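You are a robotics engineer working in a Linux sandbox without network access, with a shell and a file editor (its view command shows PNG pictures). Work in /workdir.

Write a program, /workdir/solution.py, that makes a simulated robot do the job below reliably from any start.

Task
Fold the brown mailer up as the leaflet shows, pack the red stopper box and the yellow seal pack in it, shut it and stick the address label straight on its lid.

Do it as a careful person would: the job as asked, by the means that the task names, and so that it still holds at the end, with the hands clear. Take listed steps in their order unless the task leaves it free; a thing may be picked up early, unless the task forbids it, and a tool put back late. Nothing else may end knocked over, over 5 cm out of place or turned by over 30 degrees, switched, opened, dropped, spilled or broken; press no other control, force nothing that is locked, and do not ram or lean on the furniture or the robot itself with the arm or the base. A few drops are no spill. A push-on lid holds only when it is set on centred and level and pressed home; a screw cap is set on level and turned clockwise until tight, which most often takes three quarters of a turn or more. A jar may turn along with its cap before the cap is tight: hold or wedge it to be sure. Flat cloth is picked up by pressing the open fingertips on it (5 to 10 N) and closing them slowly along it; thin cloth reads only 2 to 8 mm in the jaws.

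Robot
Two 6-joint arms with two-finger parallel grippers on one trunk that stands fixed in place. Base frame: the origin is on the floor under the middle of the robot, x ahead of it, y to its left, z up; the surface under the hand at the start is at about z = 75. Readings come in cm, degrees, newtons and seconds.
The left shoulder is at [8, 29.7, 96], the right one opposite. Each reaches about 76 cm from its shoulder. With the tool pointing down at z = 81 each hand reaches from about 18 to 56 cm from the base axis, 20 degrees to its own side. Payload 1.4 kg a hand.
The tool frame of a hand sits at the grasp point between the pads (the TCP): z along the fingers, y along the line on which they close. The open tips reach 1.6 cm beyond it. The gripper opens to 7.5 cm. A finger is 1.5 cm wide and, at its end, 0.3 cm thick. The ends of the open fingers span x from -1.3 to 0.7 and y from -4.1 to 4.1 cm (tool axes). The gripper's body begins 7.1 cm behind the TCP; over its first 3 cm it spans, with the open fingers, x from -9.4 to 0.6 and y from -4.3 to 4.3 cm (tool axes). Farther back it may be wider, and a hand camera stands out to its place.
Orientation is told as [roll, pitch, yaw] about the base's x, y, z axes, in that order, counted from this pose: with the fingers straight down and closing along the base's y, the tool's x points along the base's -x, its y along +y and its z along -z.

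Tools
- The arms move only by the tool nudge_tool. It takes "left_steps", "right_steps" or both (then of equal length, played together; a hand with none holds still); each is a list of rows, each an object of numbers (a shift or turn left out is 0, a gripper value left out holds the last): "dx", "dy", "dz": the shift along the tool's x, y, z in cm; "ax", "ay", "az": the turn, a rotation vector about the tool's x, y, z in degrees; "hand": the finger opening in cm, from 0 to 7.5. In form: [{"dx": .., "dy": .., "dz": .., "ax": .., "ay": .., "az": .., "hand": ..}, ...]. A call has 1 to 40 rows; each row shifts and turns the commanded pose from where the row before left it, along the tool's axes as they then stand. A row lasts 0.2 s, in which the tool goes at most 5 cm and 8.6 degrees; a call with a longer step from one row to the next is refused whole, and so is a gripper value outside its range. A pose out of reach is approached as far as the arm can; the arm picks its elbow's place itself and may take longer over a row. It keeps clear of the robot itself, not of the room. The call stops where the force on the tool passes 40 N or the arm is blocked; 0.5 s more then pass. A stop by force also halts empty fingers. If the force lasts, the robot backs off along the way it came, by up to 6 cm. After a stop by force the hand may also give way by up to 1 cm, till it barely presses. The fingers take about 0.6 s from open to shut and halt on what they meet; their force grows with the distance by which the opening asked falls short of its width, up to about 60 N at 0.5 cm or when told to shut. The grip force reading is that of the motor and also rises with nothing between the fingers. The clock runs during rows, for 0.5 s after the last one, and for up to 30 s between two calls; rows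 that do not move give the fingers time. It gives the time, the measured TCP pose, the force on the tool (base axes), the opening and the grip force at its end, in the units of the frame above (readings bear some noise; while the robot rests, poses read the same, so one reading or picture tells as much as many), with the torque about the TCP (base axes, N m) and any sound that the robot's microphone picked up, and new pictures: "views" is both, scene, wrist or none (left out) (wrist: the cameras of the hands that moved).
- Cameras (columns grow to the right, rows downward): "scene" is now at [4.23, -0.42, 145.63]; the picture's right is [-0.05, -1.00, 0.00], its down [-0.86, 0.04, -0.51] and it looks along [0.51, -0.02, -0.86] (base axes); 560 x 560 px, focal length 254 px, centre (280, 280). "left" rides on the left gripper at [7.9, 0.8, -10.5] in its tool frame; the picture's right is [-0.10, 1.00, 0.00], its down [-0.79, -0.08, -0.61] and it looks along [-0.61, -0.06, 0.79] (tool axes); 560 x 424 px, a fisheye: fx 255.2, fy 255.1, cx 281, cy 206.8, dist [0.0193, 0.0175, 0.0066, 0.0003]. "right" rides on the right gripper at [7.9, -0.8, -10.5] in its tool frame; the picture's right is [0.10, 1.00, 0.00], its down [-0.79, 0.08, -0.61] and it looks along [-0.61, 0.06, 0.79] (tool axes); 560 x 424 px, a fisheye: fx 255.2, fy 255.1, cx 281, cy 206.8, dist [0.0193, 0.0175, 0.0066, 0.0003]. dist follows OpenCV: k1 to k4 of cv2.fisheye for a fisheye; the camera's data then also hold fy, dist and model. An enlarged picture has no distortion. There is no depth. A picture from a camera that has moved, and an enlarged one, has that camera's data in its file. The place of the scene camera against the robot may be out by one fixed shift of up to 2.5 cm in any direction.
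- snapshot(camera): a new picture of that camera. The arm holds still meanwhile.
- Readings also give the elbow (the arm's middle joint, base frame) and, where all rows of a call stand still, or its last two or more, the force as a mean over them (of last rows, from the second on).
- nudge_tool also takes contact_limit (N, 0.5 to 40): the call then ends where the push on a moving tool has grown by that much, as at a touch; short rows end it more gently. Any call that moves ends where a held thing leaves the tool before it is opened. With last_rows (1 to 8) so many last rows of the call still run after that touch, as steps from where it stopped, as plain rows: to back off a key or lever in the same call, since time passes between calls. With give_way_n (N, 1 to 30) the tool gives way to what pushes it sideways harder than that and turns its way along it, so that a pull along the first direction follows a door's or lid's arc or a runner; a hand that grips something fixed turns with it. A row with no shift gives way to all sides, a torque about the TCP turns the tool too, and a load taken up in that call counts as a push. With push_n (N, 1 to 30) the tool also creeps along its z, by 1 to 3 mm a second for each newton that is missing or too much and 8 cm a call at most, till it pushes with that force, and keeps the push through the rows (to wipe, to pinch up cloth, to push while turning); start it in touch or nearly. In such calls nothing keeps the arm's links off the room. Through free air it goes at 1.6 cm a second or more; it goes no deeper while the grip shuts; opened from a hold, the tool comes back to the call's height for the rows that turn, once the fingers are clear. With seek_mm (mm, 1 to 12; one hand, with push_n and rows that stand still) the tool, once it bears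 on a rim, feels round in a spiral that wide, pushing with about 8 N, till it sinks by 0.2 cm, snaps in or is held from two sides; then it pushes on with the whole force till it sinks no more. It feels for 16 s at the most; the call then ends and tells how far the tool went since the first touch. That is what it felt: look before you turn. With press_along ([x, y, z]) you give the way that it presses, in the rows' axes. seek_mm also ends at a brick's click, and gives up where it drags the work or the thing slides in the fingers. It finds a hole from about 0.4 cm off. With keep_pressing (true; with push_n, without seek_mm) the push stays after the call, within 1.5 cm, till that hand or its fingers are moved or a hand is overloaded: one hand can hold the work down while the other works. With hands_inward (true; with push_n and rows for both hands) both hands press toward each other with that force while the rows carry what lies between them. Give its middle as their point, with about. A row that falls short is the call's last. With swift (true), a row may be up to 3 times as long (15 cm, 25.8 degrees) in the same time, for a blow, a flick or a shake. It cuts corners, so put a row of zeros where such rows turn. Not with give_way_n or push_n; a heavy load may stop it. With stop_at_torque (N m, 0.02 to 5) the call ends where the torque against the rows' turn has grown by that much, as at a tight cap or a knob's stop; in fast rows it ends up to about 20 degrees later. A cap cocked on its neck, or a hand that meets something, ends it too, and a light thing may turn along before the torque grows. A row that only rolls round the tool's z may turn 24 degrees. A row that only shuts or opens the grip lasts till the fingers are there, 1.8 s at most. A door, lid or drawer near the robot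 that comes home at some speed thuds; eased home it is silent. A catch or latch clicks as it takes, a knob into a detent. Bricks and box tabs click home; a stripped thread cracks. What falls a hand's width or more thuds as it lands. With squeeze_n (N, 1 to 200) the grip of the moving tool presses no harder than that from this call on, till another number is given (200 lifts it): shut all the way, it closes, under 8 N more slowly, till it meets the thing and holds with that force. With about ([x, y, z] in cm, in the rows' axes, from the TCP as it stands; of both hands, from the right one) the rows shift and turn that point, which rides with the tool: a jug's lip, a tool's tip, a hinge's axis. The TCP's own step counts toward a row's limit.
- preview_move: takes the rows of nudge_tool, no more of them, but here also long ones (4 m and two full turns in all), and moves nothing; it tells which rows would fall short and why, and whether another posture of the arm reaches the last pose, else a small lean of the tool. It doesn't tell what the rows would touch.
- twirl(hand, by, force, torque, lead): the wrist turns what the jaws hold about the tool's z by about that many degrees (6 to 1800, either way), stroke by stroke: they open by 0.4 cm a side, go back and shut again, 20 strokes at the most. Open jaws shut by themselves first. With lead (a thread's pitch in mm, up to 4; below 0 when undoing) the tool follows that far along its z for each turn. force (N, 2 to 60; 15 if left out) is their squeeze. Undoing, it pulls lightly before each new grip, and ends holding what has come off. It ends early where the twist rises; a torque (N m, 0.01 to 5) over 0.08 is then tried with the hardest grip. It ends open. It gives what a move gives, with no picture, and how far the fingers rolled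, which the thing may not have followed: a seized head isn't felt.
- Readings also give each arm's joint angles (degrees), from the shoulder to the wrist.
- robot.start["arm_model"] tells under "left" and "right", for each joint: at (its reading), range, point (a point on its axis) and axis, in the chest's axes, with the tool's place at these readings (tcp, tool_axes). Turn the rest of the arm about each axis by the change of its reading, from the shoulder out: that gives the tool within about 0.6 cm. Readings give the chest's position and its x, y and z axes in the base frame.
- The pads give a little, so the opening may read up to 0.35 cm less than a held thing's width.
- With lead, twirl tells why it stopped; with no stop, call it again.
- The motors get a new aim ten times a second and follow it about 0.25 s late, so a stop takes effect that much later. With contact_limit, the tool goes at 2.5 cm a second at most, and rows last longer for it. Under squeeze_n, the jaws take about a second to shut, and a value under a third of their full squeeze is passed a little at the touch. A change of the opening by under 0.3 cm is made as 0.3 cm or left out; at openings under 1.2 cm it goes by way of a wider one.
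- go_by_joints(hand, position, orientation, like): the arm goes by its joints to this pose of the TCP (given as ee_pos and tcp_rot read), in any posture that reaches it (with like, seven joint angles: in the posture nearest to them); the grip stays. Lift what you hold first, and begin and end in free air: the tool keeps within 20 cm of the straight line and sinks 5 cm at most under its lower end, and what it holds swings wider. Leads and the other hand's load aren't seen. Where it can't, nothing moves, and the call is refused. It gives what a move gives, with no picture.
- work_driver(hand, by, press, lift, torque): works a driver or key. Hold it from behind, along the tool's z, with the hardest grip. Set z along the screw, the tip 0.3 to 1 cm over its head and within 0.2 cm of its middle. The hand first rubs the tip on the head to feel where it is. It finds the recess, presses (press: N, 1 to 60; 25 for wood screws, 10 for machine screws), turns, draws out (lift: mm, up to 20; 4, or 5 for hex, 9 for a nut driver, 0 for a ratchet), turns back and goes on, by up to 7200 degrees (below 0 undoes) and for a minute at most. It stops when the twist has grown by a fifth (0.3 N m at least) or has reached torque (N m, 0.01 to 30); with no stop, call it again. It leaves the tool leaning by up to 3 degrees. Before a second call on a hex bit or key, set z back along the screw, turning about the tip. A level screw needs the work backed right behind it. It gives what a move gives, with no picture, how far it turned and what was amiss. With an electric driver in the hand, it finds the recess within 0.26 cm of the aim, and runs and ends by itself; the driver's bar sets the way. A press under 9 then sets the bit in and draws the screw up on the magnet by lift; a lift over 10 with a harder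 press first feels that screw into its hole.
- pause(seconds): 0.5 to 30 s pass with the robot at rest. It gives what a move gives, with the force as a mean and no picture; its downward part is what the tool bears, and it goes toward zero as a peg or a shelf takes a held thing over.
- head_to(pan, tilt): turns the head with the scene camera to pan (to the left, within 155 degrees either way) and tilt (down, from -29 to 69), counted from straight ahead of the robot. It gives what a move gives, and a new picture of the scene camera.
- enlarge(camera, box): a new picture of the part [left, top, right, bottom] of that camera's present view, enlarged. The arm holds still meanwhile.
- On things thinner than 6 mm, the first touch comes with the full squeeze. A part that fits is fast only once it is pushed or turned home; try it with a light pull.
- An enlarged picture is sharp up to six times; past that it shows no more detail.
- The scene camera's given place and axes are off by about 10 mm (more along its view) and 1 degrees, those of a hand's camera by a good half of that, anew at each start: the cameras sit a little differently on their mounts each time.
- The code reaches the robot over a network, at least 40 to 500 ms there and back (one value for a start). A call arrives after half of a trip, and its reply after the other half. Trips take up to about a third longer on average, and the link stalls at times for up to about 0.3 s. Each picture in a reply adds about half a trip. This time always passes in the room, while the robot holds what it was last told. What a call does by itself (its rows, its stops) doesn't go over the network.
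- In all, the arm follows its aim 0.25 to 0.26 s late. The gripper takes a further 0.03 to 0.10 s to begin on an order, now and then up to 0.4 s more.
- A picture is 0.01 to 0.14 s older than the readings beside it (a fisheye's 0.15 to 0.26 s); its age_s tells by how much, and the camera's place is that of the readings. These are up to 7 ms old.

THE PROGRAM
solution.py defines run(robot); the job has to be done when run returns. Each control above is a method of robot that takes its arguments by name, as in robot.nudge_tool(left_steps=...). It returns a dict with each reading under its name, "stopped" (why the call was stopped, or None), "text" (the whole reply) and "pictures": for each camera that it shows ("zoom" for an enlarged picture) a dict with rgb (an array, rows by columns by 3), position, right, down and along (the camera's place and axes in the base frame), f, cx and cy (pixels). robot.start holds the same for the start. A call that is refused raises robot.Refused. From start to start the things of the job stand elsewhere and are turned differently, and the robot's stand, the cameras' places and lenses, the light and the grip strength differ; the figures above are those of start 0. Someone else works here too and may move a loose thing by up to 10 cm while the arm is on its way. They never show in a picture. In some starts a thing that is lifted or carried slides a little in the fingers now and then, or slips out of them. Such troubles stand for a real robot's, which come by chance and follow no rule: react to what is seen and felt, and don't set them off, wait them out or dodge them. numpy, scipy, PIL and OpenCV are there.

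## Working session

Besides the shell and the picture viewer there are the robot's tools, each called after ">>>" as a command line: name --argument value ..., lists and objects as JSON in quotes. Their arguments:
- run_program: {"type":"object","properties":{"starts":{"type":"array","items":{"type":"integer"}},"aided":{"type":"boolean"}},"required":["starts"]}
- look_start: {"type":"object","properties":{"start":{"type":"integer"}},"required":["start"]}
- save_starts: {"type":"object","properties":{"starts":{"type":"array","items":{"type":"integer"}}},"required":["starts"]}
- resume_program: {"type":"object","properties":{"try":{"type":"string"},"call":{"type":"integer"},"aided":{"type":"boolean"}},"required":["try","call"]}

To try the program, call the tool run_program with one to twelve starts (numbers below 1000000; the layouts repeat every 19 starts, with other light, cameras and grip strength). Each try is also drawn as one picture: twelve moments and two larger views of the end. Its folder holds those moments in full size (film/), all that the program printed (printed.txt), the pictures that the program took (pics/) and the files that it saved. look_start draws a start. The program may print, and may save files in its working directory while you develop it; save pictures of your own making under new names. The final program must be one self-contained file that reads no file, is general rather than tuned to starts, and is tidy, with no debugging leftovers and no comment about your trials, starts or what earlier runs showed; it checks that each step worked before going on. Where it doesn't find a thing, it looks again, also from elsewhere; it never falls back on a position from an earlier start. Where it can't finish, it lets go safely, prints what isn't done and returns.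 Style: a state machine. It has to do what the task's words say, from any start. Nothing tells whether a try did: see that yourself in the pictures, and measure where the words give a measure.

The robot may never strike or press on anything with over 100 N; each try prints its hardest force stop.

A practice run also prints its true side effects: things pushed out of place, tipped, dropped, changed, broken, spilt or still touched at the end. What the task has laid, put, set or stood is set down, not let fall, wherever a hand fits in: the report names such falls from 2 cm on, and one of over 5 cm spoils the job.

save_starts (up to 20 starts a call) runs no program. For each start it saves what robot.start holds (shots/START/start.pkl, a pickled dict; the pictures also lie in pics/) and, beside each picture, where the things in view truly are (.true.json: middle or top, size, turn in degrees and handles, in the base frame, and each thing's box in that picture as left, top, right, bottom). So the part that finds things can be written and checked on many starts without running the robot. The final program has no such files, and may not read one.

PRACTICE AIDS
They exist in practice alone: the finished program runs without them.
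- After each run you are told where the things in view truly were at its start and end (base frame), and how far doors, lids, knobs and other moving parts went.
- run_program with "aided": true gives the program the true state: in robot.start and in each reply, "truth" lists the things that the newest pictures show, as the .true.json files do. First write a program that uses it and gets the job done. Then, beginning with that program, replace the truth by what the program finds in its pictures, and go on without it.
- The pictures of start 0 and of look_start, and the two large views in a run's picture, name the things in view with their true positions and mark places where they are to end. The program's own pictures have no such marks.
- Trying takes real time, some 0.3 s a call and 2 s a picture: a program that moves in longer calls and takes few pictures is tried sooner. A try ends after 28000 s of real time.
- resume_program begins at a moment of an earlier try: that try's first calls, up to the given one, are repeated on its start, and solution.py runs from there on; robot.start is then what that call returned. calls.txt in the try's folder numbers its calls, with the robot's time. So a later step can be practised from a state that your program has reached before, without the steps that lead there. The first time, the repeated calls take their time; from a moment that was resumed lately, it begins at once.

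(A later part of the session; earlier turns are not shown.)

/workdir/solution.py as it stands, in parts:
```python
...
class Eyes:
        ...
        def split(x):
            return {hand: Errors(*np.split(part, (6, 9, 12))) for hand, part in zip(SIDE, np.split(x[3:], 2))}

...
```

View /tmp/v.png

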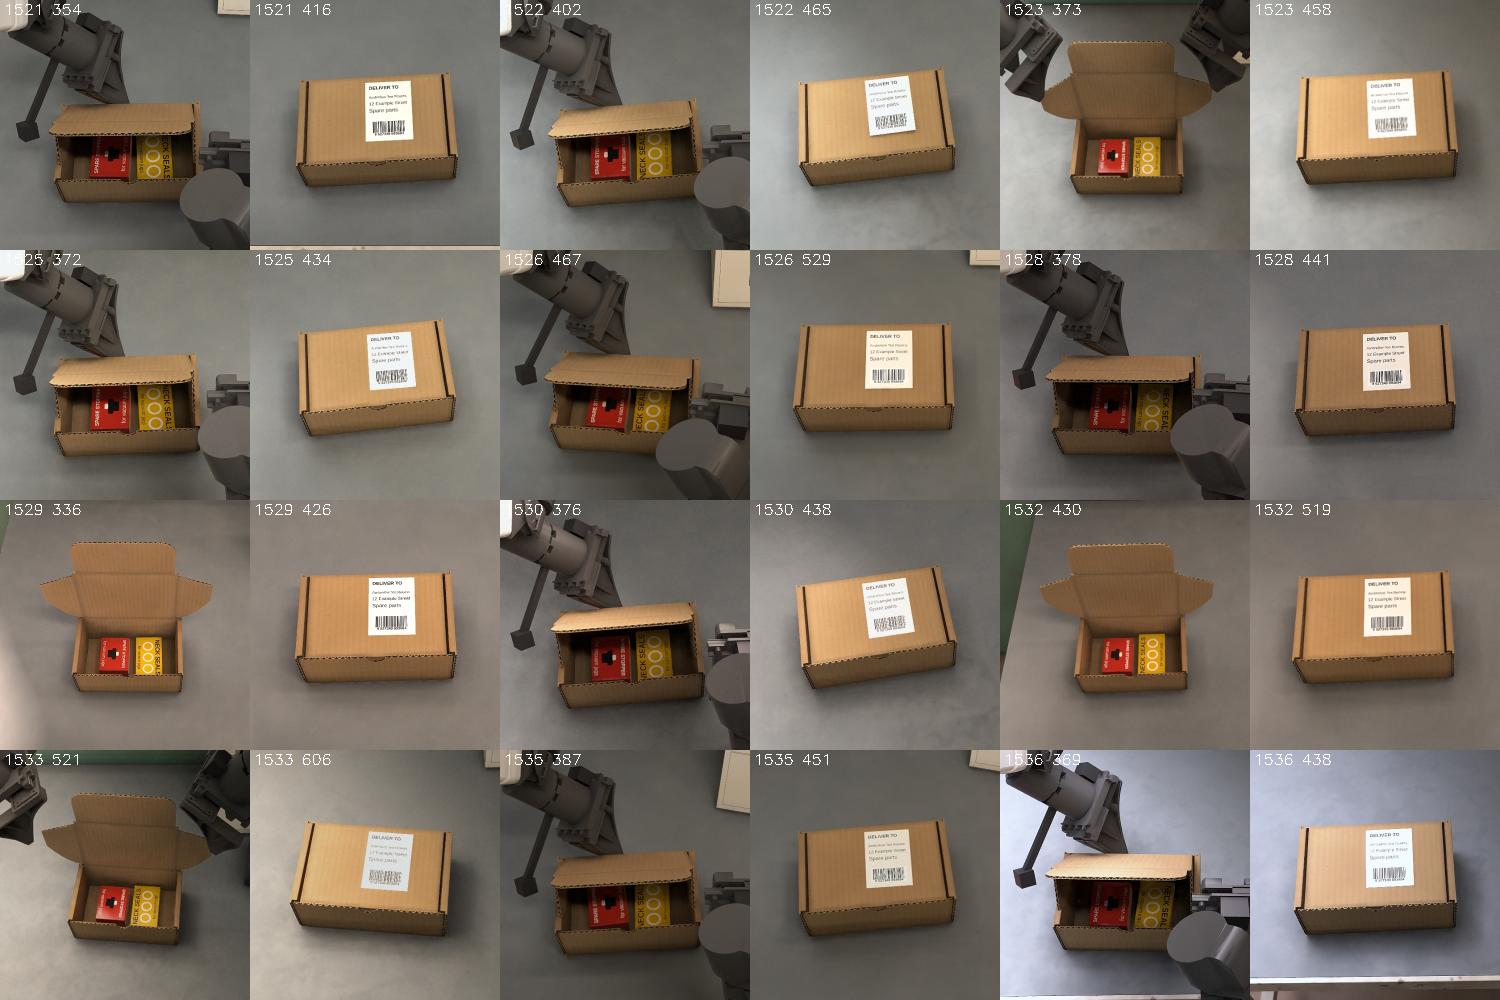

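```bash
cd /workdir; sed -n '/^    def pack/,/^    def shut_lid/p' solution.py; sed -n '/^    def stick_label/,/^def run/p' solution.py; sed -n '/^def label_lay/,/^def [a-k]/p' solution.py | head -40; grep -n '^def label' solution.py; awk '$2>540 && $2<720' runs/052_start1526/calls.txt | grep -c . ; ls runs/052_start1526/pics | grep 'left.png\|right.png' | tr '\n' ' '; echo;  ls runs/052_start1533/pics | grep 'left.png\|right.png' | tr '\n' ' '
```

```text
    def pack(self):
        self.look()
        if not near(self.place, self.stations["lid"], (2, 2.5, 6)):
            self.haul("left", wall_grip(self.side("left")), self.stations["lid"], 25)
            self.release("left", 7)
            return self.pack
        for name, v in SEATS.items():
            item = self.find(name)
            along, across, _ = self.side("left").local(put(corners(item.size), item.place)).T
            inside = self.in_box(item)
            if inside and along.min() > -5.4 and across.min() > -8.2 and across.max() < (8.2 if v > 0 else 0.4):
                continue
            choice = self.grasp_for(name, PACKING, ["left"])
            if choice:
                self.put_in(name, choice[1], v)
            elif inside:
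                continue
            elif not self.put_aside(name, put(self.card(), self.place)):
                raise Trouble(f"found no way to take the {name}")
            return self.pack
        return self.shut_lid

    def put_in(self, name, grasp, v):
        self.pick(name, "left", grasp)
        way = packing_way(grasp, self.place, v)
        self.travel("left", way[0], want=5.5, but=name)
        self.check_load()
        self.look()
        self.arms.go("left", *packing_way(grasp, self.place, v), speed=2)
        self.set_down(vec(*put(vec(0.4, v, 0), self.place)[:2], self.place[2]), (9.2, 5, 1.1), CARD)
        out = shifted(self.arms.aim("left"), self.side("left").along(-1, -0.4 * np.sign(v), 10))
        self.arms.go("left", out, speed=1.2)
        self.arms.withdraw("left", shifted(out, self.side("left").along(-3.5, 16 - v, 2)))

    def shut_lid(self):
    def stick_label(self):
        self.look({"lid": (60, 95)})
        if self.angle("lid") < 84:
            return self.shut_lid
        (u, v, askew), overlap = self.eyes.label_at(put(vec(0, -1.75, 7.5), self.place), self.shape.M)
        if overlap > 0.7 and self.visits[self.stick_label] > 1:
            print(f"Done. The label lies {abs(askew):.0f} degrees off straight, {np.hypot(u, v):.1f} cm from its mark.")
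            return None
        self.label = self.label or self.peel_label()
        lay = label_lay(self.place, self.show_label())
        self.label = None
        self.work("right", lay[:2])
        left = self.side("left")
        first = dab(left, 2, -0.5)
        self.reach("left", [(3, [shifted(first[0], 4.5 * EZ), first[0]]), (0.6, first[1:])])
        self.work("right", lay[2:])
        self.park("right")
        spots = ((0, -1.75), (-3.2, 0.2), (-3.2, -3.7), (0, -3.7), (3.2, -3.7), (3.2, 0.2))
        self.arms.go("left", first[1], first[0], speed=1)
        for spot in spots:
            above, on, pressing = dab(left, *spot)
            self.arms.go("left", above, speed=2)
            self.arms.go("left", on, pressing, pressing, on, above, speed=0.7)
        self.lift_off("left", 6)
        return self.stick_label

    def peel_label(self):
        """Peel the label off its feeder. Gives how it should sit in the fingers."""
        label = self.eyes.search(self.eyes.find_label)
        if label is None:
            raise Trouble("did not find the label")
        bite = BITE + 0.5 * min(2, self.visits[self.stick_label] - 1)
        for spare, azimuth, pitch in itertools.product(SPARES, (35, 28, 42, 20, 50), (20, 28, 35, 12)):
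            pinch, held = label_pinch(label, azimuth, pitch, bite)
            strokes = label_take(label, pinch)
            poses = poses_of(strokes + label_lay(self.place, held)) + [label_shown(self.place, held)]
            if all(self.room.admits("right", pose, -1.2, spare) for pose in poses):
                break
        else:
            raise Trouble("cannot reach the label")
        self.reach("right", strokes[:2])
        for less in (0, 0.7, 1.3, 1.8):
            pinch = label_pinch(label, azimuth, pitch, bite - less)[0]
            self.arms.settle("right", pinch.p, 2)
            self.arms.grip("right", 0, 15)
            if self.arms.opening("right") < 0.3:
                self.work("right", label_take(label, pinch)[2:])
                return held
            self.arms.grip("right", self.arms.opening("right") + 1)
        raise Trouble("the fingers keep catching the feeder's bar with the label")

    def show_label(self):
        """Bring the label over the lid. Gives how it is seen to sit in the fingers."""
        held = self.label
        self.look()
        self.travel("right", label_shown(self.place, held), want=8)
        M = self.arms.pose("right").R @ held.axes
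        (u, v, askew), overlap = self.eyes.label_at(self.arms.point("right", TIP) - M @ held.tip, M)
        seen = overlap > 0.75 and np.hypot(u, v) < 3.5
        if not seen and self.arms.opening("right") < 0.015:
            self.label = None
            raise Trouble("the label is not in the fingers")
        if not seen:
            return held
        # The label droops, so its picture overstates how deep it sits.
        return Held(held.axes @ turn(EZ, askew), (held.tip - vec(0.6 * u, v, 0)) @ turn(EZ, askew))


def run(robot):
def label_lay(place, held):
    """The label's far end meets the lid first, and the rest is rolled onto it."""
    def at(share, lift, opening=0):
        return label_over(place, held, 35, share, lift, opening)

    return [(1.5, [at(0.82, 0.85)]),
            (0.5, [at(0.82, 0.57), at(0.93, 0.35), at(0.986, 0.14)]),
            (0.5, [at(0.986, 0.18, 1.3)] * 3 + [at(1.39, 0.18, 1.3)]),
            (3, [at(1.53, 1.1, 1.3)])]


def dab(side, u, v, force=6):
1847:def label_pinch(label, azimuth, pitch, bite=BITE):
1856:def label_take(label, pinch):
1864:def label_over(place, held, pitch, share, lift, opening=0):
1872:def label_shown(place, held):
1877:def label_lay(place, held):
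121
000_left.png 000_right.png 007_left.png 010_left.png 013_left.png 017_right.png 019_right.png 022_right.png 303_left.png 335_right.png 356_right.png 373_right.png 395_right.png 419_left.png 
000_left.png 000_right.png 007_left.png 010_left.png 013_left.png 017_right.png 019_right.png 022_right.png 048_left.png 051_left.png 076_left.png 078_left.png 083_left.png 199_left.png 201_left.png 259_left.png 261_left.png 311_left.png 313_left.png 354_left.png 356_left.png 438_left.png 477_left.png 479_left.png 485_left.png 497_left.png 
```

View /workdir/runs/052_start1533/film.png

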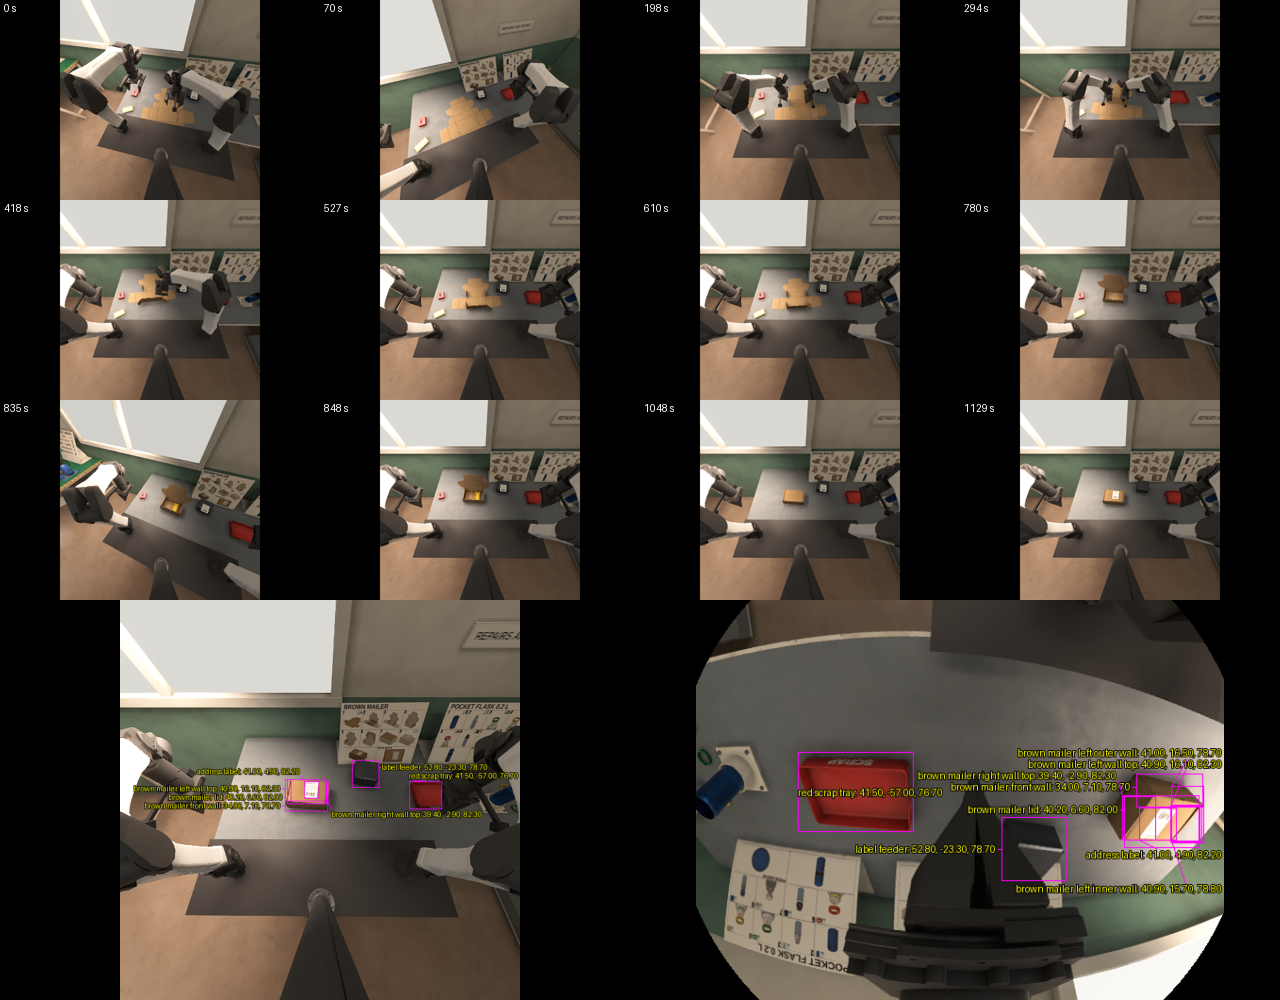

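```bash
cd /workdir; python - <<'EOF'
import glob,cv2,numpy as np
P=sorted(p for p in glob.glob('runs/052_start1526/pics/*.png') if 320<=int(p.split('/')[-1][:3])<=400)
print(len(P));T=[]
for p in P[:30]:
    im=cv2.resize(cv2.imread(p),(240,240),interpolation=cv2.INTER_AREA);cv2.putText(im,p.split('/')[-1][:9],(3,14),0,0.5,(255,255,255),1);T.append(im)
while len(T)%6: T.append(T[0]*0)
cv2.imwrite('/tmp/v.png',np.vstack([np.hstack(T[i:i+6]) for i in range(0,len(T),6)]))
EOF
sed -n '1840,1876p' solution.py
```

```text
16
    return [(0.5, [far(start + 1, 8, 30, 5, 6), far(start + 2, 8, 18, 6, 6), far(start + 4, 8.3, 10, 7.5, 6)]),
            (0.6, [far(80, 8.6, 8, 7.5, 7), far(90, 9, 5, 7.5, 8)] + [far(90, 9, 5, 7.5, 15)] * 5)]


Held = namedtuple("Held", "axes tip")  # the label's axes in the tool's, and the fingertips' place on the label


def label_pinch(label, azimuth, pitch, bite=BITE):
    """The hand round the label's free end, and how it then holds the label."""
    M = turn(EZ, label[2])
    ahead = turn(EZ, azimuth) @ M[:, 0]
    level = axes(ahead, np.cross(EZ, ahead))
    R, tip = turn(level[:, 0], pitch) @ level, vec(bite - LABEL[0] / 2, -azimuth / 25, 0)
    return Pose(put(tip + EZ * FEEDER[2], label) - R @ TIP, R, 0), Held(level.T @ M, tip)


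def label_take(label, pinch):
    ahead, along = unit(pinch.R[:, 2] * (1, 1, 0)), turn(EZ, label[2]) @ EX
    return [(3, [opened(shifted(pinch, -distance * ahead), 4.5) for distance in (4.5, 3)]),
            (1, [opened(pinch, 4.5)]),
            (0.5, [shifted(pinch, 2 * EZ - along)]),
            (1, [shifted(pinch, 6 * EZ - along)])]


def label_over(place, held, pitch, share, lift, opening=0):
    """The hand that has the label over the lid, far end down by pitch, with that share of its length drawn out."""
    length = LABEL[0] / 2 - held.tip[0]
    tip = put(vec(LABEL[0] / 2 - share * length, held.tip[1] - 1.75, 7.5 + lift * length), place)
    R = turn(EZ, place[2]) @ turn(EY, pitch) @ held.axes.T
    return Pose(tip - R @ TIP, R, opening)


def label_shown(place, held):
    """Where the scene camera has the label in view, with the lid behind it."""
    return label_over(place, held, 22, 1.1, 0.8)
```

View /tmp/v.png

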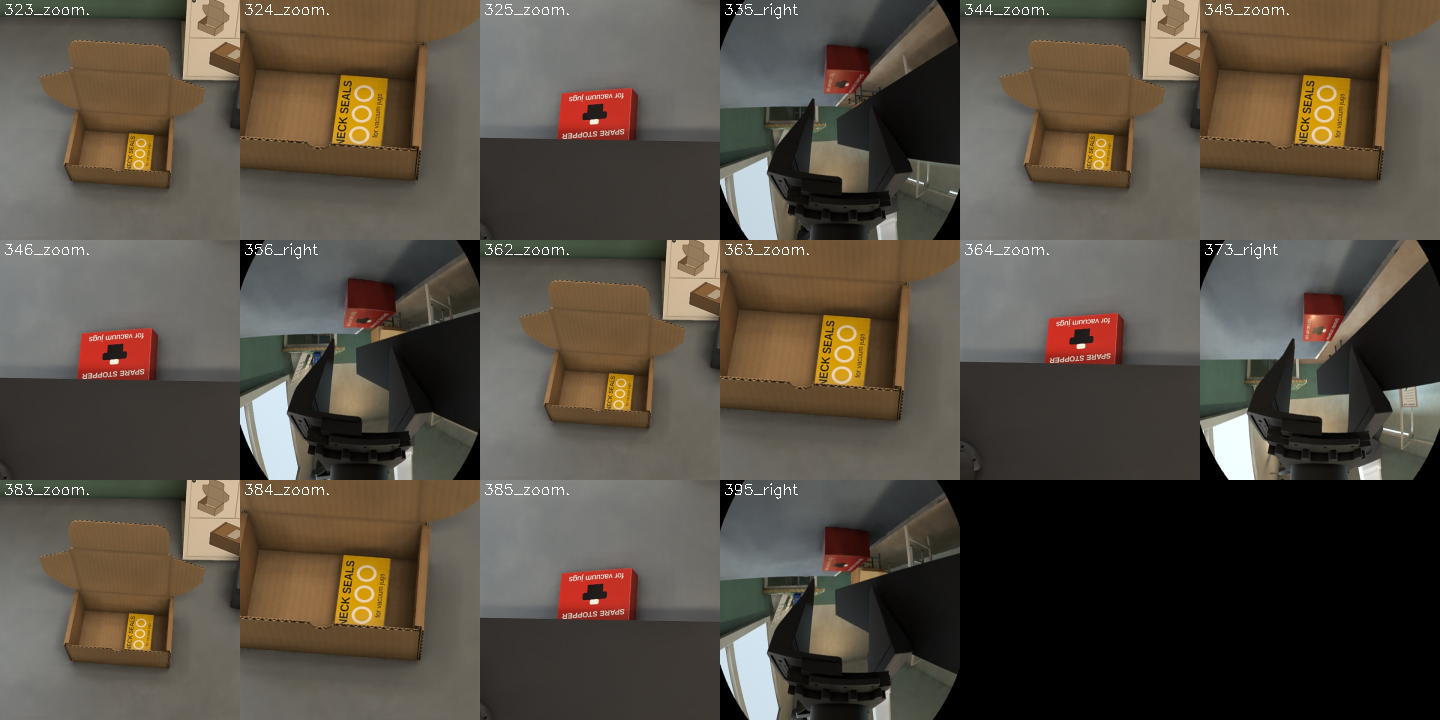

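>>> run_program --starts '[1520,1524,1527,1531,1534,1537,1538,1711,1715,1716,1718,1719]'

```text
start 1520: the program ran to its end; ended at 774 s after 366 calls; force stops 0; side effects: none; picture: runs/053_start1520/film.png
truly, at the start (base frame, cm): brown mailer middle [40.1, 8.4, 75.1], turned -108.0 degrees; red stopper box middle [49.1, 37.3, 76.4], turned -15.0 degrees; brown mailer inside top [40.5, 8.3, 75.3], turned -108.0 degrees; yellow seal pack middle [61.6, 29.8, 75.9], turned -156.0 degrees; address label middle [45.8, -37.6, 82.5], turned -66.0 degrees; brown mailer left front ear middle [34.9, 23.0, 75.1], turned to -0.0 degrees (shut 90.0, open 0.0); brown mailer front wall middle [31.0, 11.4, 75.1], turned to 0.0 degrees (shut 90.0, open 0.0); brown mailer left outer wall middle [44.3, 21.1, 75.1], turned to 0.0 degrees (shut 90.0, open 0.0); brown mailer left wall top middle [45.5, 24.8, 75.1], turned to 0.0 degrees (shut 90.0, open 0.0); brown mailer right front ear middle [27.2, -0.3, 75.1], turned to -0.0 degrees (shut 90.0, open 0.0); brown mailer right wall top middle [34.8, -8.0, 75.1], turned to 0.0 degrees (shut 90.0, open 0.0); brown mailer left inner wall middle [46.7, 28.5, 75.1], turned to 0.0 degrees (shut 90.0, open 0.0); brown mailer right inner wall middle [33.6, -11.7, 75.1], turned to 0.0 degrees (shut 90.0, open 0.0); brown mailer right outer wall middle [36.0, -4.3, 75.1], turned to 0.0 degrees (shut 90.0, open 0.0); brown mailer left back ear middle [53.1, 17.1, 75.1], turned to 0.0 degrees (shut 90.0, open 0.0); brown mailer right back ear middle [45.4, -6.2, 75.1], turned to 0.0 degrees (shut 90.0, open 0.0)
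truly, at the end (base frame, cm): brown mailer middle [39.5, 8.0, 75.1], turned -86.0 degrees; red stopper box middle [40.1, 11.3, 76.7], turned 3.0 degrees; address label middle [40.6, 6.2, 82.2], turned -85.0 degrees; brown mailer left wall top middle [38.8, 17.5, 82.3], turned to 83.1 degrees (shut 90.0, open 0.0); brown mailer left outer wall middle [38.8, 17.8, 78.7], turned to 89.7 degrees (shut 90.0, open 0.0); label feeder middle [49.5, -36.0, 78.7], turned -66.0 degrees; brown mailer left inner wall middle [38.9, 17.1, 78.8], turned to 96.3 degrees (shut 90.0, open 0.0); brown mailer left lid wing middle [39.0, 16.7, 79.4], turned to 89.2 degrees (shut 90.0, open 0.0); red scrap tray middle [46.5, -57.0, 76.7], turned -90.0 degrees; brown mailer front wall middle [33.4, 7.6, 78.7], turned to 89.3 degrees (shut 90.0, open 0.0); brown mailer tuck flap middle [33.7, 7.6, 78.6], turned to 88.5 degrees (shut 90.0, open 0.0); brown mailer lid middle [39.6, 8.0, 82.0], turned to 91.1 degrees (shut 90.0, open 0.0); brown mailer back wall middle [45.6, 8.5, 78.7], turned to 91.1 degrees (shut 90.0, open 0.0)
truly, parts that move: brown mailer left front ear turns from 90 (shut) to 0 (open) degrees: -0 at the start, -76.5 to 159.2 on the way, 89.6 at the end; brown mailer front wall turns from 90 (shut) to 0 (open) degrees: 0 at the start, 0 to 160.8 on the way, 89.3 at the end; brown mailer left outer wall turns from 90 (shut) to 0 (open) degrees: 0 at the start, -0.7 to 90.3 on the way, 89.7 at the end; brown mailer left wall top turns from 90 (shut) to 0 (open) degrees: 0 at the start, 0 to 99.5 on the way, 83.1 at the end; brown mailer right front ear turns from 90 (shut) to 0 (open) degrees: -0 at the start, -76.5 to 159.5 on the way, 89.6 at the end; brown mailer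 right wall top turns from 90 (shut) to 0 (open) degrees: 0 at the start, 0 to 99.4 on the way, 84 at the end; brown mailer left inner wall turns from 90 (shut) to 0 (open) degrees: 0 at the start, 0 to 109.1 on the way, 96.3 at the end; brown mailer right inner wall turns from 90 (shut) to 0 (open) degrees: 0 at the start, 0 to 108.1 on the way, 95.4 at the end
Done. The label lies 1 degrees off straight, 0.6 cm from its mark.

start 1524: the program ran to its end; ended at 858 s after 374 calls; force stops 0; side effects: none; picture: runs/053_start1524/film.png
truly, at the start (base frame, cm): brown mailer middle [43.2, 5.2, 75.1], turned -97.0 degrees; red stopper box middle [40.1, 37.0, 76.4], turned -24.0 degrees; brown mailer inside top [43.6, 5.2, 75.3], turned -97.0 degrees; yellow seal pack middle [55.1, 39.1, 75.9], turned 68.0 degrees; address label middle [57.6, -19.5, 82.5], turned -125.0 degrees; red scrap tray middle [51.5, -52.0, 76.7], turned -90.0 degrees; brown mailer right inner wall middle [40.8, -15.7, 75.1], turned to 0.0 degrees (shut 90.0, open 0.0); brown mailer right wall top middle [41.2, -11.9, 75.1], turned to 0.0 degrees (shut 90.0, open 0.0); brown mailer right outer wall middle [41.7, -8.1, 75.1], turned to 0.0 degrees (shut 90.0, open 0.0); brown mailer right front ear middle [32.3, -5.8, 75.1], turned to -0.0 degrees (shut 90.0, open 0.0); label feeder middle [60.9, -21.8, 78.7], turned -125.0 degrees; brown mailer left inner wall middle [45.7, 26.2, 75.1], turned to 0.0 degrees (shut 90.0, open 0.0); brown mailer right back ear middle [51.3, -8.0, 75.1], turned to 0.0 degrees (shut 90.0, open 0.0); brown mailer left front ear middle [35.2, 18.5, 75.1], turned to -0.0 degrees (shut 90.0, open 0.0)
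truly, at the end (base frame, cm): brown mailer middle [41.9, 6.3, 75.1], turned -85.0 degrees; red stopper box middle [42.3, 9.3, 76.7], turned 2.0 degrees; address label middle [43.4, 4.5, 82.2], turned -85.0 degrees; brown mailer left wall top middle [41.1, 15.8, 82.3], turned to 84.3 degrees (shut 90.0, open 0.0); brown mailer left outer wall middle [41.1, 16.1, 78.7], turned to 89.6 degrees (shut 90.0, open 0.0); brown mailer left inner wall middle [41.2, 15.4, 78.8], turned to 95.1 degrees (shut 90.0, open 0.0); brown mailer left lid wing middle [41.3, 15.0, 79.4], turned to 89.2 degrees (shut 90.0, open 0.0); red scrap tray middle [51.5, -52.0, 76.7], turned -90.0 degrees; brown mailer front wall middle [35.8, 5.8, 78.7], turned to 89.3 degrees (shut 90.0, open 0.0); brown mailer tuck flap middle [36.1, 5.8, 78.6], turned to 88.5 degrees (shut 90.0, open 0.0); brown mailer lid middle [42.0, 6.3, 82.0], turned to 91.2 degrees (shut 90.0, open 0.0)
truly, parts that move: brown mailer right inner wall turns from 90 (shut) to 0 (open) degrees: 0 at the start, 0 to 106.6 on the way, 89.8 at the end; brown mailer right wall top turns from 90 (shut) to 0 (open) degrees: 0 at the start, 0 to 99.4 on the way, 89.6 at the end; brown mailer right outer wall turns from 90 (shut) to 0 (open) degrees: 0 at the start, -0.3 to 90.4 on the way, 89.6 at the end; brown mailer right front ear turns from 90 (shut) to 0 (open) degrees: -0 at the start, -77.3 to 157.8 on the way, 89.5 at the end; brown mailer left inner wall turns from 90 (shut) to 0 (open) degrees: 0 at the start, 0 to 107.5 on the way, 95.1 at the end; brown mailer right back ear turns from 90 (shut) to 0 (open) degrees: 0 at the start, 0 to 172 on the way, 89.6 at the end; brown mailer left front ear turns from 90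 (shut) to 0 (open) degrees: -0 at the start, -77.3 to 159.3 on the way, 89.5 at the end; brown mailer left wall top turns from 90 (shut) to 0 (open) degrees: 0 at the start, 0 to 99.6 on the way, 84.3 at the end
Done. The label lies 0 degrees off straight, 1.1 cm from its mark.

start 1527: the program ran to its end; ended at 799 s after 387 calls; force stops 0; side effects: none; picture: runs/053_start1527/film.png
truly, at the start (base frame, cm): brown mailer middle [35.5, -0.3, 75.1], turned -110.0 degrees; red stopper box middle [31.4, 26.4, 76.4], turned -50.0 degrees; brown mailer inside top [35.8, -0.4, 75.3], turned -110.0 degrees; yellow seal pack middle [64.3, 23.7, 75.9], turned 73.0 degrees; address label middle [50.8, -41.9, 82.5], turned -82.0 degrees; brown mailer left front ear middle [30.6, 14.5, 75.1], turned to -0.0 degrees (shut 90.0, open 0.0); brown mailer front wall middle [26.4, 3.0, 75.1], turned to 0.0 degrees (shut 90.0, open 0.0); brown mailer left outer wall middle [40.0, 12.3, 75.1], turned to 0.0 degrees (shut 90.0, open 0.0); brown mailer right front ear middle [22.3, -8.6, 75.1], turned to -0.0 degrees (shut 90.0, open 0.0); brown mailer left wall top middle [41.3, 15.9, 75.1], turned to 0.0 degrees (shut 90.0, open 0.0); brown mailer right outer wall middle [30.9, -12.9, 75.1], turned to 0.0 degrees (shut 90.0, open 0.0); brown mailer right wall top middle [29.6, -16.6, 75.1], turned to 0.0 degrees (shut 90.0, open 0.0); brown mailer left inner wall middle [42.6, 19.5, 75.1], turned to 0.0 degrees (shut 90.0, open 0.0); brown mailer right inner wall middle [28.3, -20.2, 75.1], turned to 0.0 degrees (shut 90.0, open 0.0); brown mailer left back ear middle [48.6, 8.0, 75.1], turned to 0.0 degrees (shut 90.0, open 0.0); brown mailer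 right back ear middle [40.3, -15.1, 75.1], turned to 0.0 degrees (shut 90.0, open 0.0)
truly, at the end (base frame, cm): brown mailer middle [43.1, 5.5, 75.1], turned -86.0 degrees; red stopper box middle [43.3, 9.0, 76.7], turned 3.0 degrees; address label middle [43.8, 3.7, 82.2], turned -86.0 degrees; brown mailer left wall top middle [42.4, 15.0, 82.3], turned to 82.7 degrees (shut 90.0, open 0.0); brown mailer left outer wall middle [42.4, 15.4, 78.7], turned to 89.7 degrees (shut 90.0, open 0.0); brown mailer left inner wall middle [42.5, 14.7, 78.8], turned to 96.7 degrees (shut 90.0, open 0.0); brown mailer left lid wing middle [42.6, 14.3, 79.4], turned to 89.2 degrees (shut 90.0, open 0.0); label feeder middle [54.8, -41.4, 78.7], turned -82.0 degrees; red scrap tray middle [41.5, -67.0, 76.7], turned -90.0 degrees; brown mailer front wall middle [36.9, 5.1, 78.7], turned to 89.3 degrees (shut 90.0, open 0.0); brown mailer tuck flap middle [37.2, 5.1, 78.6], turned to 88.5 degrees (shut 90.0, open 0.0); brown mailer lid middle [43.1, 5.6, 82.0], turned to 91.1 degrees (shut 90.0, open 0.0)
truly, parts that move: brown mailer left front ear turns from 90 (shut) to 0 (open) degrees: -0 at the start, -75.6 to 159.3 on the way, 89.6 at the end; brown mailer front wall turns from 90 (shut) to 0 (open) degrees: 0 at the start, 0 to 160.6 on the way, 89.3 at the end; brown mailer left outer wall turns from 90 (shut) to 0 (open) degrees: 0 at the start, -0.2 to 90.3 on the way, 89.7 at the end; brown mailer right front ear turns from 90 (shut) to 0 (open) degrees: -0 at the start, -75.6 to 159.8 on the way, 89.5 at the end; brown mailer left wall top turns from 90 (shut) to 0 (open) degrees: 0 at the start, 0 to 99.5 on the way, 82.7 at the end; brown mailer right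 outer wall turns from 90 (shut) to 0 (open) degrees: 0 at the start, -0.2 to 90.3 on the way, 89.6 at the end; brown mailer right wall top turns from 90 (shut) to 0 (open) degrees: 0 at the start, 0 to 99.3 on the way, 87.3 at the end; brown mailer left inner wall turns from 90 (shut) to 0 (open) degrees: 0 at the start, 0 to 108.7 on the way, 96.7 at the end
Done. The label lies 0 degrees off straight, 0.3 cm from its mark.

start 1531: the program ran to its end; ended at 994 s after 445 calls; force stops 1, the hardest at 40 N; side effects: none; picture: runs/053_start1531/film.png
truly, at the start (base frame, cm): brown mailer middle [33.3, 12.1, 75.1], turned -96.0 degrees; red stopper box middle [69.1, 27.0, 76.4], turned -125.0 degrees; brown mailer inside top [33.7, 12.0, 75.3], turned -96.0 degrees; yellow seal pack middle [51.8, 33.5, 75.9], turned 13.0 degrees; address label middle [38.4, -38.3, 82.5], turned -67.0 degrees; brown mailer right wall top middle [31.6, -5.1, 75.1], turned to 0.0 degrees (shut 90.0, open 0.0); brown mailer right inner wall middle [31.2, -8.9, 75.1], turned to 0.0 degrees (shut 90.0, open 0.0); brown mailer right outer wall middle [31.9, -1.2, 75.1], turned to 0.0 degrees (shut 90.0, open 0.0); brown mailer right front ear middle [22.5, 0.9, 75.1], turned to -0.0 degrees (shut 90.0, open 0.0); brown mailer left wall top middle [35.1, 29.3, 75.1], turned to 0.0 degrees (shut 90.0, open 0.0); brown mailer left outer wall middle [34.7, 25.4, 75.1], turned to 0.0 degrees (shut 90.0, open 0.0); brown mailer left inner wall middle [35.5, 33.1, 75.1], turned to 0.0 degrees (shut 90.0, open 0.0); brown mailer right back ear middle [41.6, -1.1, 75.1], turned to 0.0 degrees (shut 90.0, open 0.0); brown mailer left front ear middle [25.1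, 25.3, 75.1], turned to -0.0 degrees (shut 90.0, open 0.0); brown mailer left back ear middle [44.1, 23.3, 75.1], turned to 0.0 degrees (shut 90.0, open 0.0); brown mailer front wall middle [23.7, 13.1, 75.1], turned to 0.0 degrees (shut 90.0, open 0.0)
truly, at the end (base frame, cm): brown mailer middle [41.7, 7.3, 75.1], turned -87.0 degrees; red stopper box middle [41.8, 10.9, 76.7], turned 180.0 degrees; address label middle [42.5, 5.5, 82.2], turned -86.0 degrees; label feeder middle [42.1, -36.7, 78.7], turned -67.0 degrees; brown mailer left wall top middle [41.2, 16.8, 82.3], turned to 87.7 degrees (shut 90.0, open 0.0); brown mailer left outer wall middle [41.2, 17.1, 78.7], turned to 89.6 degrees (shut 90.0, open 0.0); brown mailer left lid wing middle [41.3, 16.0, 79.4], turned to 89.2 degrees (shut 90.0, open 0.0); brown mailer left inner wall middle [41.2, 16.4, 78.8], turned to 91.7 degrees (shut 90.0, open 0.0); brown mailer front wall middle [35.5, 7.0, 78.7], turned to 89.3 degrees (shut 90.0, open 0.0); brown mailer tuck flap middle [35.8, 7.0, 78.6], turned to 88.5 degrees (shut 90.0, open 0.0); red scrap tray middle [51.5, -57.0, 76.7], turned -90.0 degrees; brown mailer lid middle [41.7, 7.3, 82.0], turned to 91.2 degrees (shut 90.0, open 0.0)
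truly, parts that move: brown mailer right wall top turns from 90 (shut) to 0 (open) degrees: 0 at the start, 0 to 99.5 on the way, 84.6 at the end; brown mailer right inner wall turns from 90 (shut) to 0 (open) degrees: 0 at the start, 0 to 109.6 on the way, 94.8 at the end; brown mailer right outer wall turns from 90 (shut) to 0 (open) degrees: 0 at the start, -0.2 to 90.3 on the way, 89.6 at the end; brown mailer right front ear turns from 90 (shut) to 0 (open) degrees: -0 at the start, -75.9 to 159 on the way, 89.5 at the end; brown mailer left wall top turns from 90 (shut) to 0 (open) degrees: 0 at the start, 0 to 99.6 on the way, 87.7 at the end; brown mailer left outer wall turns from 90 (shut) to 0 (open) degrees: 0 at the start, -0.7 to 90.3 on the way, 89.6 at the end; brown mailer left inner wall turns from 90 (shut) to 0 (open) degrees: 0 at the start, 0 to 109.1 on the way, 91.7 at the end; brown mailer right back ear turns from 90 (shut) to 0 (open) degrees: 0 at the start, 0 to 172 on the way, 89.6 at the end
Trouble in pack: a pose was out of reach
Trouble in pack: stopped in row 2 (left hand): the force on the tool passed its limit at 40 N (the readings are from after the stop); the commanded pose is now the measured one
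Done. The label lies 0 degrees off straight, 0.5 cm from its mark.

start 1534: the program ran to its end; ended at 816 s after 377 calls; force stops 0; side effects: none; picture: runs/053_start1534/film.png
truly, at the start (base frame, cm): brown mailer middle [29.6, -0.4, 75.1], turned -97.0 degrees; red stopper box middle [35.9, 31.1, 76.4], turned 163.0 degrees; brown mailer inside top [29.9, -0.5, 75.3], turned -97.0 degrees; yellow seal pack middle [49.7, 22.2, 75.9], turned 112.0 degrees; address label middle [53.0, -27.5, 82.5], turned -96.0 degrees; brown mailer left inner wall middle [32.2, 20.5, 75.1], turned to 0.0 degrees (shut 90.0, open 0.0); brown mailer left wall top middle [31.7, 16.7, 75.1], turned to 0.0 degrees (shut 90.0, open 0.0); brown mailer left outer wall middle [31.2, 12.8, 75.1], turned to 0.0 degrees (shut 90.0, open 0.0); brown mailer right outer wall middle [27.9, -13.7, 75.1], turned to 0.0 degrees (shut 90.0, open 0.0); brown mailer right front ear middle [18.5, -11.4, 75.1], turned to -0.0 degrees (shut 90.0, open 0.0); brown mailer left back ear middle [40.6, 10.5, 75.1], turned to 0.0 degrees (shut 90.0, open 0.0); brown mailer left front ear middle [21.6, 12.9, 75.1], turned to -0.0 degrees (shut 90.0, open 0.0); brown mailer right wall top middle [27.4, -17.6, 75.1], turned to 0.0 degrees (shut 90.0, open 0.0); brown mailer front wall middle [20.0, 0.8, 75.1], turned to 0.0 degrees (shut 90.0, open 0.0); brown mailer right back ear middle [37.5, -13.8, 75.1], turned to 0.0 degrees (shut 90.0, open 0.0); brown mailer right inner wall middle [26.9, -21.4, 75.1], turned to 0.0 degrees (shut 90.0, open 0.0)
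truly, at the end (base frame, cm): brown mailer middle [41.4, 7.6, 75.1], turned -85.0 degrees; red stopper box middle [41.6, 10.7, 76.7], turned -176.0 degrees; address label middle [42.4, 6.0, 82.2], turned -85.0 degrees; brown mailer left wall top middle [40.6, 17.1, 82.3], turned to 87.6 degrees (shut 90.0, open 0.0); brown mailer left front ear middle [37.2, 16.8, 78.6], turned to 89.5 degrees (shut 90.0, open 0.0); brown mailer left outer wall middle [40.5, 17.4, 78.7], turned to 89.6 degrees (shut 90.0, open 0.0); brown mailer left lid wing middle [40.7, 16.3, 79.4], turned to 89.2 degrees (shut 90.0, open 0.0); brown mailer left inner wall middle [40.6, 16.7, 78.8], turned to 91.9 degrees (shut 90.0, open 0.0); brown mailer front wall middle [35.2, 7.1, 78.7], turned to 89.3 degrees (shut 90.0, open 0.0); brown mailer tuck flap middle [35.5, 7.1, 78.6], turned to 88.5 degrees (shut 90.0, open 0.0); red scrap tray middle [46.5, -62.0, 76.7], turned -90.0 degrees; brown mailer lid middle [41.4, 7.6, 82.0], turned to 91.2 degrees (shut 90.0, open 0.0); label feeder middle [57.0, -27.9, 78.7], turned -96.0 degrees
truly, parts that move: brown mailer left inner wall turns from 90 (shut) to 0 (open) degrees: 0 at the start, 0 to 109 on the way, 91.9 at the end; brown mailer left wall top turns from 90 (shut) to 0 (open) degrees: 0 at the start, 0 to 99.7 on the way, 87.6 at the end; brown mailer left outer wall turns from 90 (shut) to 0 (open) degrees: 0 at the start, -0.6 to 90.3 on the way, 89.6 at the end; brown mailer right outer wall turns from 90 (shut) to 0 (open) degrees: 0 at the start, -0.2 to 90.3 on the way, 89.7 at the end; brown mailer right front ear turns from 90 (shut) to 0 (open) degrees: -0 at the start, -76.3 to 158.9 on the way, 89.6 at the end;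 brown mailer left back ear turns from 90 (shut) to 0 (open) degrees: 0 at the start, 0 to 172 on the way, 89.6 at the end; brown mailer left front ear turns from 90 (shut) to 0 (open) degrees: -0 at the start, -76.3 to 155.4 on the way, 89.5 at the end; brown mailer right wall top turns from 90 (shut) to 0 (open) degrees: 0 at the start, 0 to 99.5 on the way, 82.9 at the end
Done. The label lies 0 degrees off straight, 0.6 cm from its mark.

start 1537: the program ran to its end; ended at 901 s after 400 calls; force stops 0; side effects: none; picture: runs/053_start1537/film.png
truly, at the start (base frame, cm): brown mailer middle [41.4, -2.8, 75.1], turned -81.0 degrees; red stopper box middle [53.2, 23.1, 76.4], turned -175.0 degrees; brown mailer inside top [41.8, -2.7, 75.3], turned -81.0 degrees; yellow seal pack middle [75.7, 12.2, 75.9], turned -44.0 degrees; address label middle [59.4, -33.2, 82.5], turned -107.0 degrees; brown mailer front wall middle [31.9, -4.3, 75.1], turned to 0.0 degrees (shut 90.0, open 0.0); brown mailer right front ear middle [33.9, -16.4, 75.1], turned to -0.0 degrees (shut 90.0, open 0.0); brown mailer left front ear middle [30.1, 7.9, 75.1], turned to -0.0 degrees (shut 90.0, open 0.0); brown mailer right outer wall middle [43.5, -16.0, 75.1], turned to 0.0 degrees (shut 90.0, open 0.0); brown mailer right wall top middle [44.1, -19.9, 75.1], turned to 0.0 degrees (shut 90.0, open 0.0); brown mailer left outer wall middle [39.4, 10.5, 75.1], turned to 0.0 degrees (shut 90.0, open 0.0); brown mailer right inner wall middle [44.7, -23.6, 75.1], turned to 0.0 degrees (shut 90.0, open 0.0); brown mailer left inner wall middle [38.2, 18.1, 75.1], turned to 0.0 degrees (shut 90.0, open 0.0); brown mailer back wall middle [51.0, -1.3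, 75.1], turned to -0.0 degrees (shut 90.0, open 0.0); brown mailer left wall top middle [38.8, 14.3, 75.1], turned to 0.0 degrees (shut 90.0, open 0.0); brown mailer right back ear middle [52.8, -13.4, 75.1], turned to 0.0 degrees (shut 90.0, open 0.0)
truly, at the end (base frame, cm): brown mailer middle [41.7, 7.7, 75.1], turned -87.0 degrees; red stopper box middle [42.2, 10.9, 76.7], turned -179.0 degrees; address label middle [42.6, 6.0, 82.2], turned -88.0 degrees; brown mailer left wall top middle [41.2, 17.2, 82.3], turned to 88.4 degrees (shut 90.0, open 0.0); brown mailer left outer wall middle [41.2, 17.5, 78.7], turned to 89.6 degrees (shut 90.0, open 0.0); brown mailer left lid wing middle [41.3, 16.4, 79.4], turned to 89.2 degrees (shut 90.0, open 0.0); brown mailer left inner wall middle [41.2, 16.8, 78.8], turned to 91.0 degrees (shut 90.0, open 0.0); brown mailer front wall middle [35.5, 7.4, 78.7], turned to 89.3 degrees (shut 90.0, open 0.0); brown mailer tuck flap middle [35.8, 7.4, 78.6], turned to 88.5 degrees (shut 90.0, open 0.0); brown mailer lid middle [41.7, 7.7, 82.0], turned to 91.2 degrees (shut 90.0, open 0.0)
truly, parts that move: brown mailer front wall turns from 90 (shut) to 0 (open) degrees: 0 at the start, 0 to 160.7 on the way, 89.3 at the end; brown mailer right front ear turns from 90 (shut) to 0 (open) degrees: -0 at the start, -75.9 to 159.5 on the way, 89.5 at the end; brown mailer left front ear turns from 90 (shut) to 0 (open) degrees: -0 at the start, -75.9 to 156.9 on the way, 89.5 at the end; brown mailer right outer wall turns from 90 (shut) to 0 (open) degrees: 0 at the start, -0.3 to 90.3 on the way, 89.6 at the end; brown mailer right wall top turns from 90 (shut) to 0 (open) degrees: 0 at the start, 0 to 99.5 on the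 way, 89.7 at the end; brown mailer left outer wall turns from 90 (shut) to 0 (open) degrees: 0 at the start, -0.8 to 90.3 on the way, 89.6 at the end; brown mailer right inner wall turns from 90 (shut) to 0 (open) degrees: 0 at the start, 0 to 110.1 on the way, 89.8 at the end; brown mailer left inner wall turns from 90 (shut) to 0 (open) degrees: 0 at the start, 0 to 109.3 on the way, 91 at the end
Done. The label lies 0 degrees off straight, 0.6 cm from its mark.

start 1538: the program ran to its end; ended at 860 s after 405 calls; force stops 0; side effects: none; picture: runs/053_start1538/film.png
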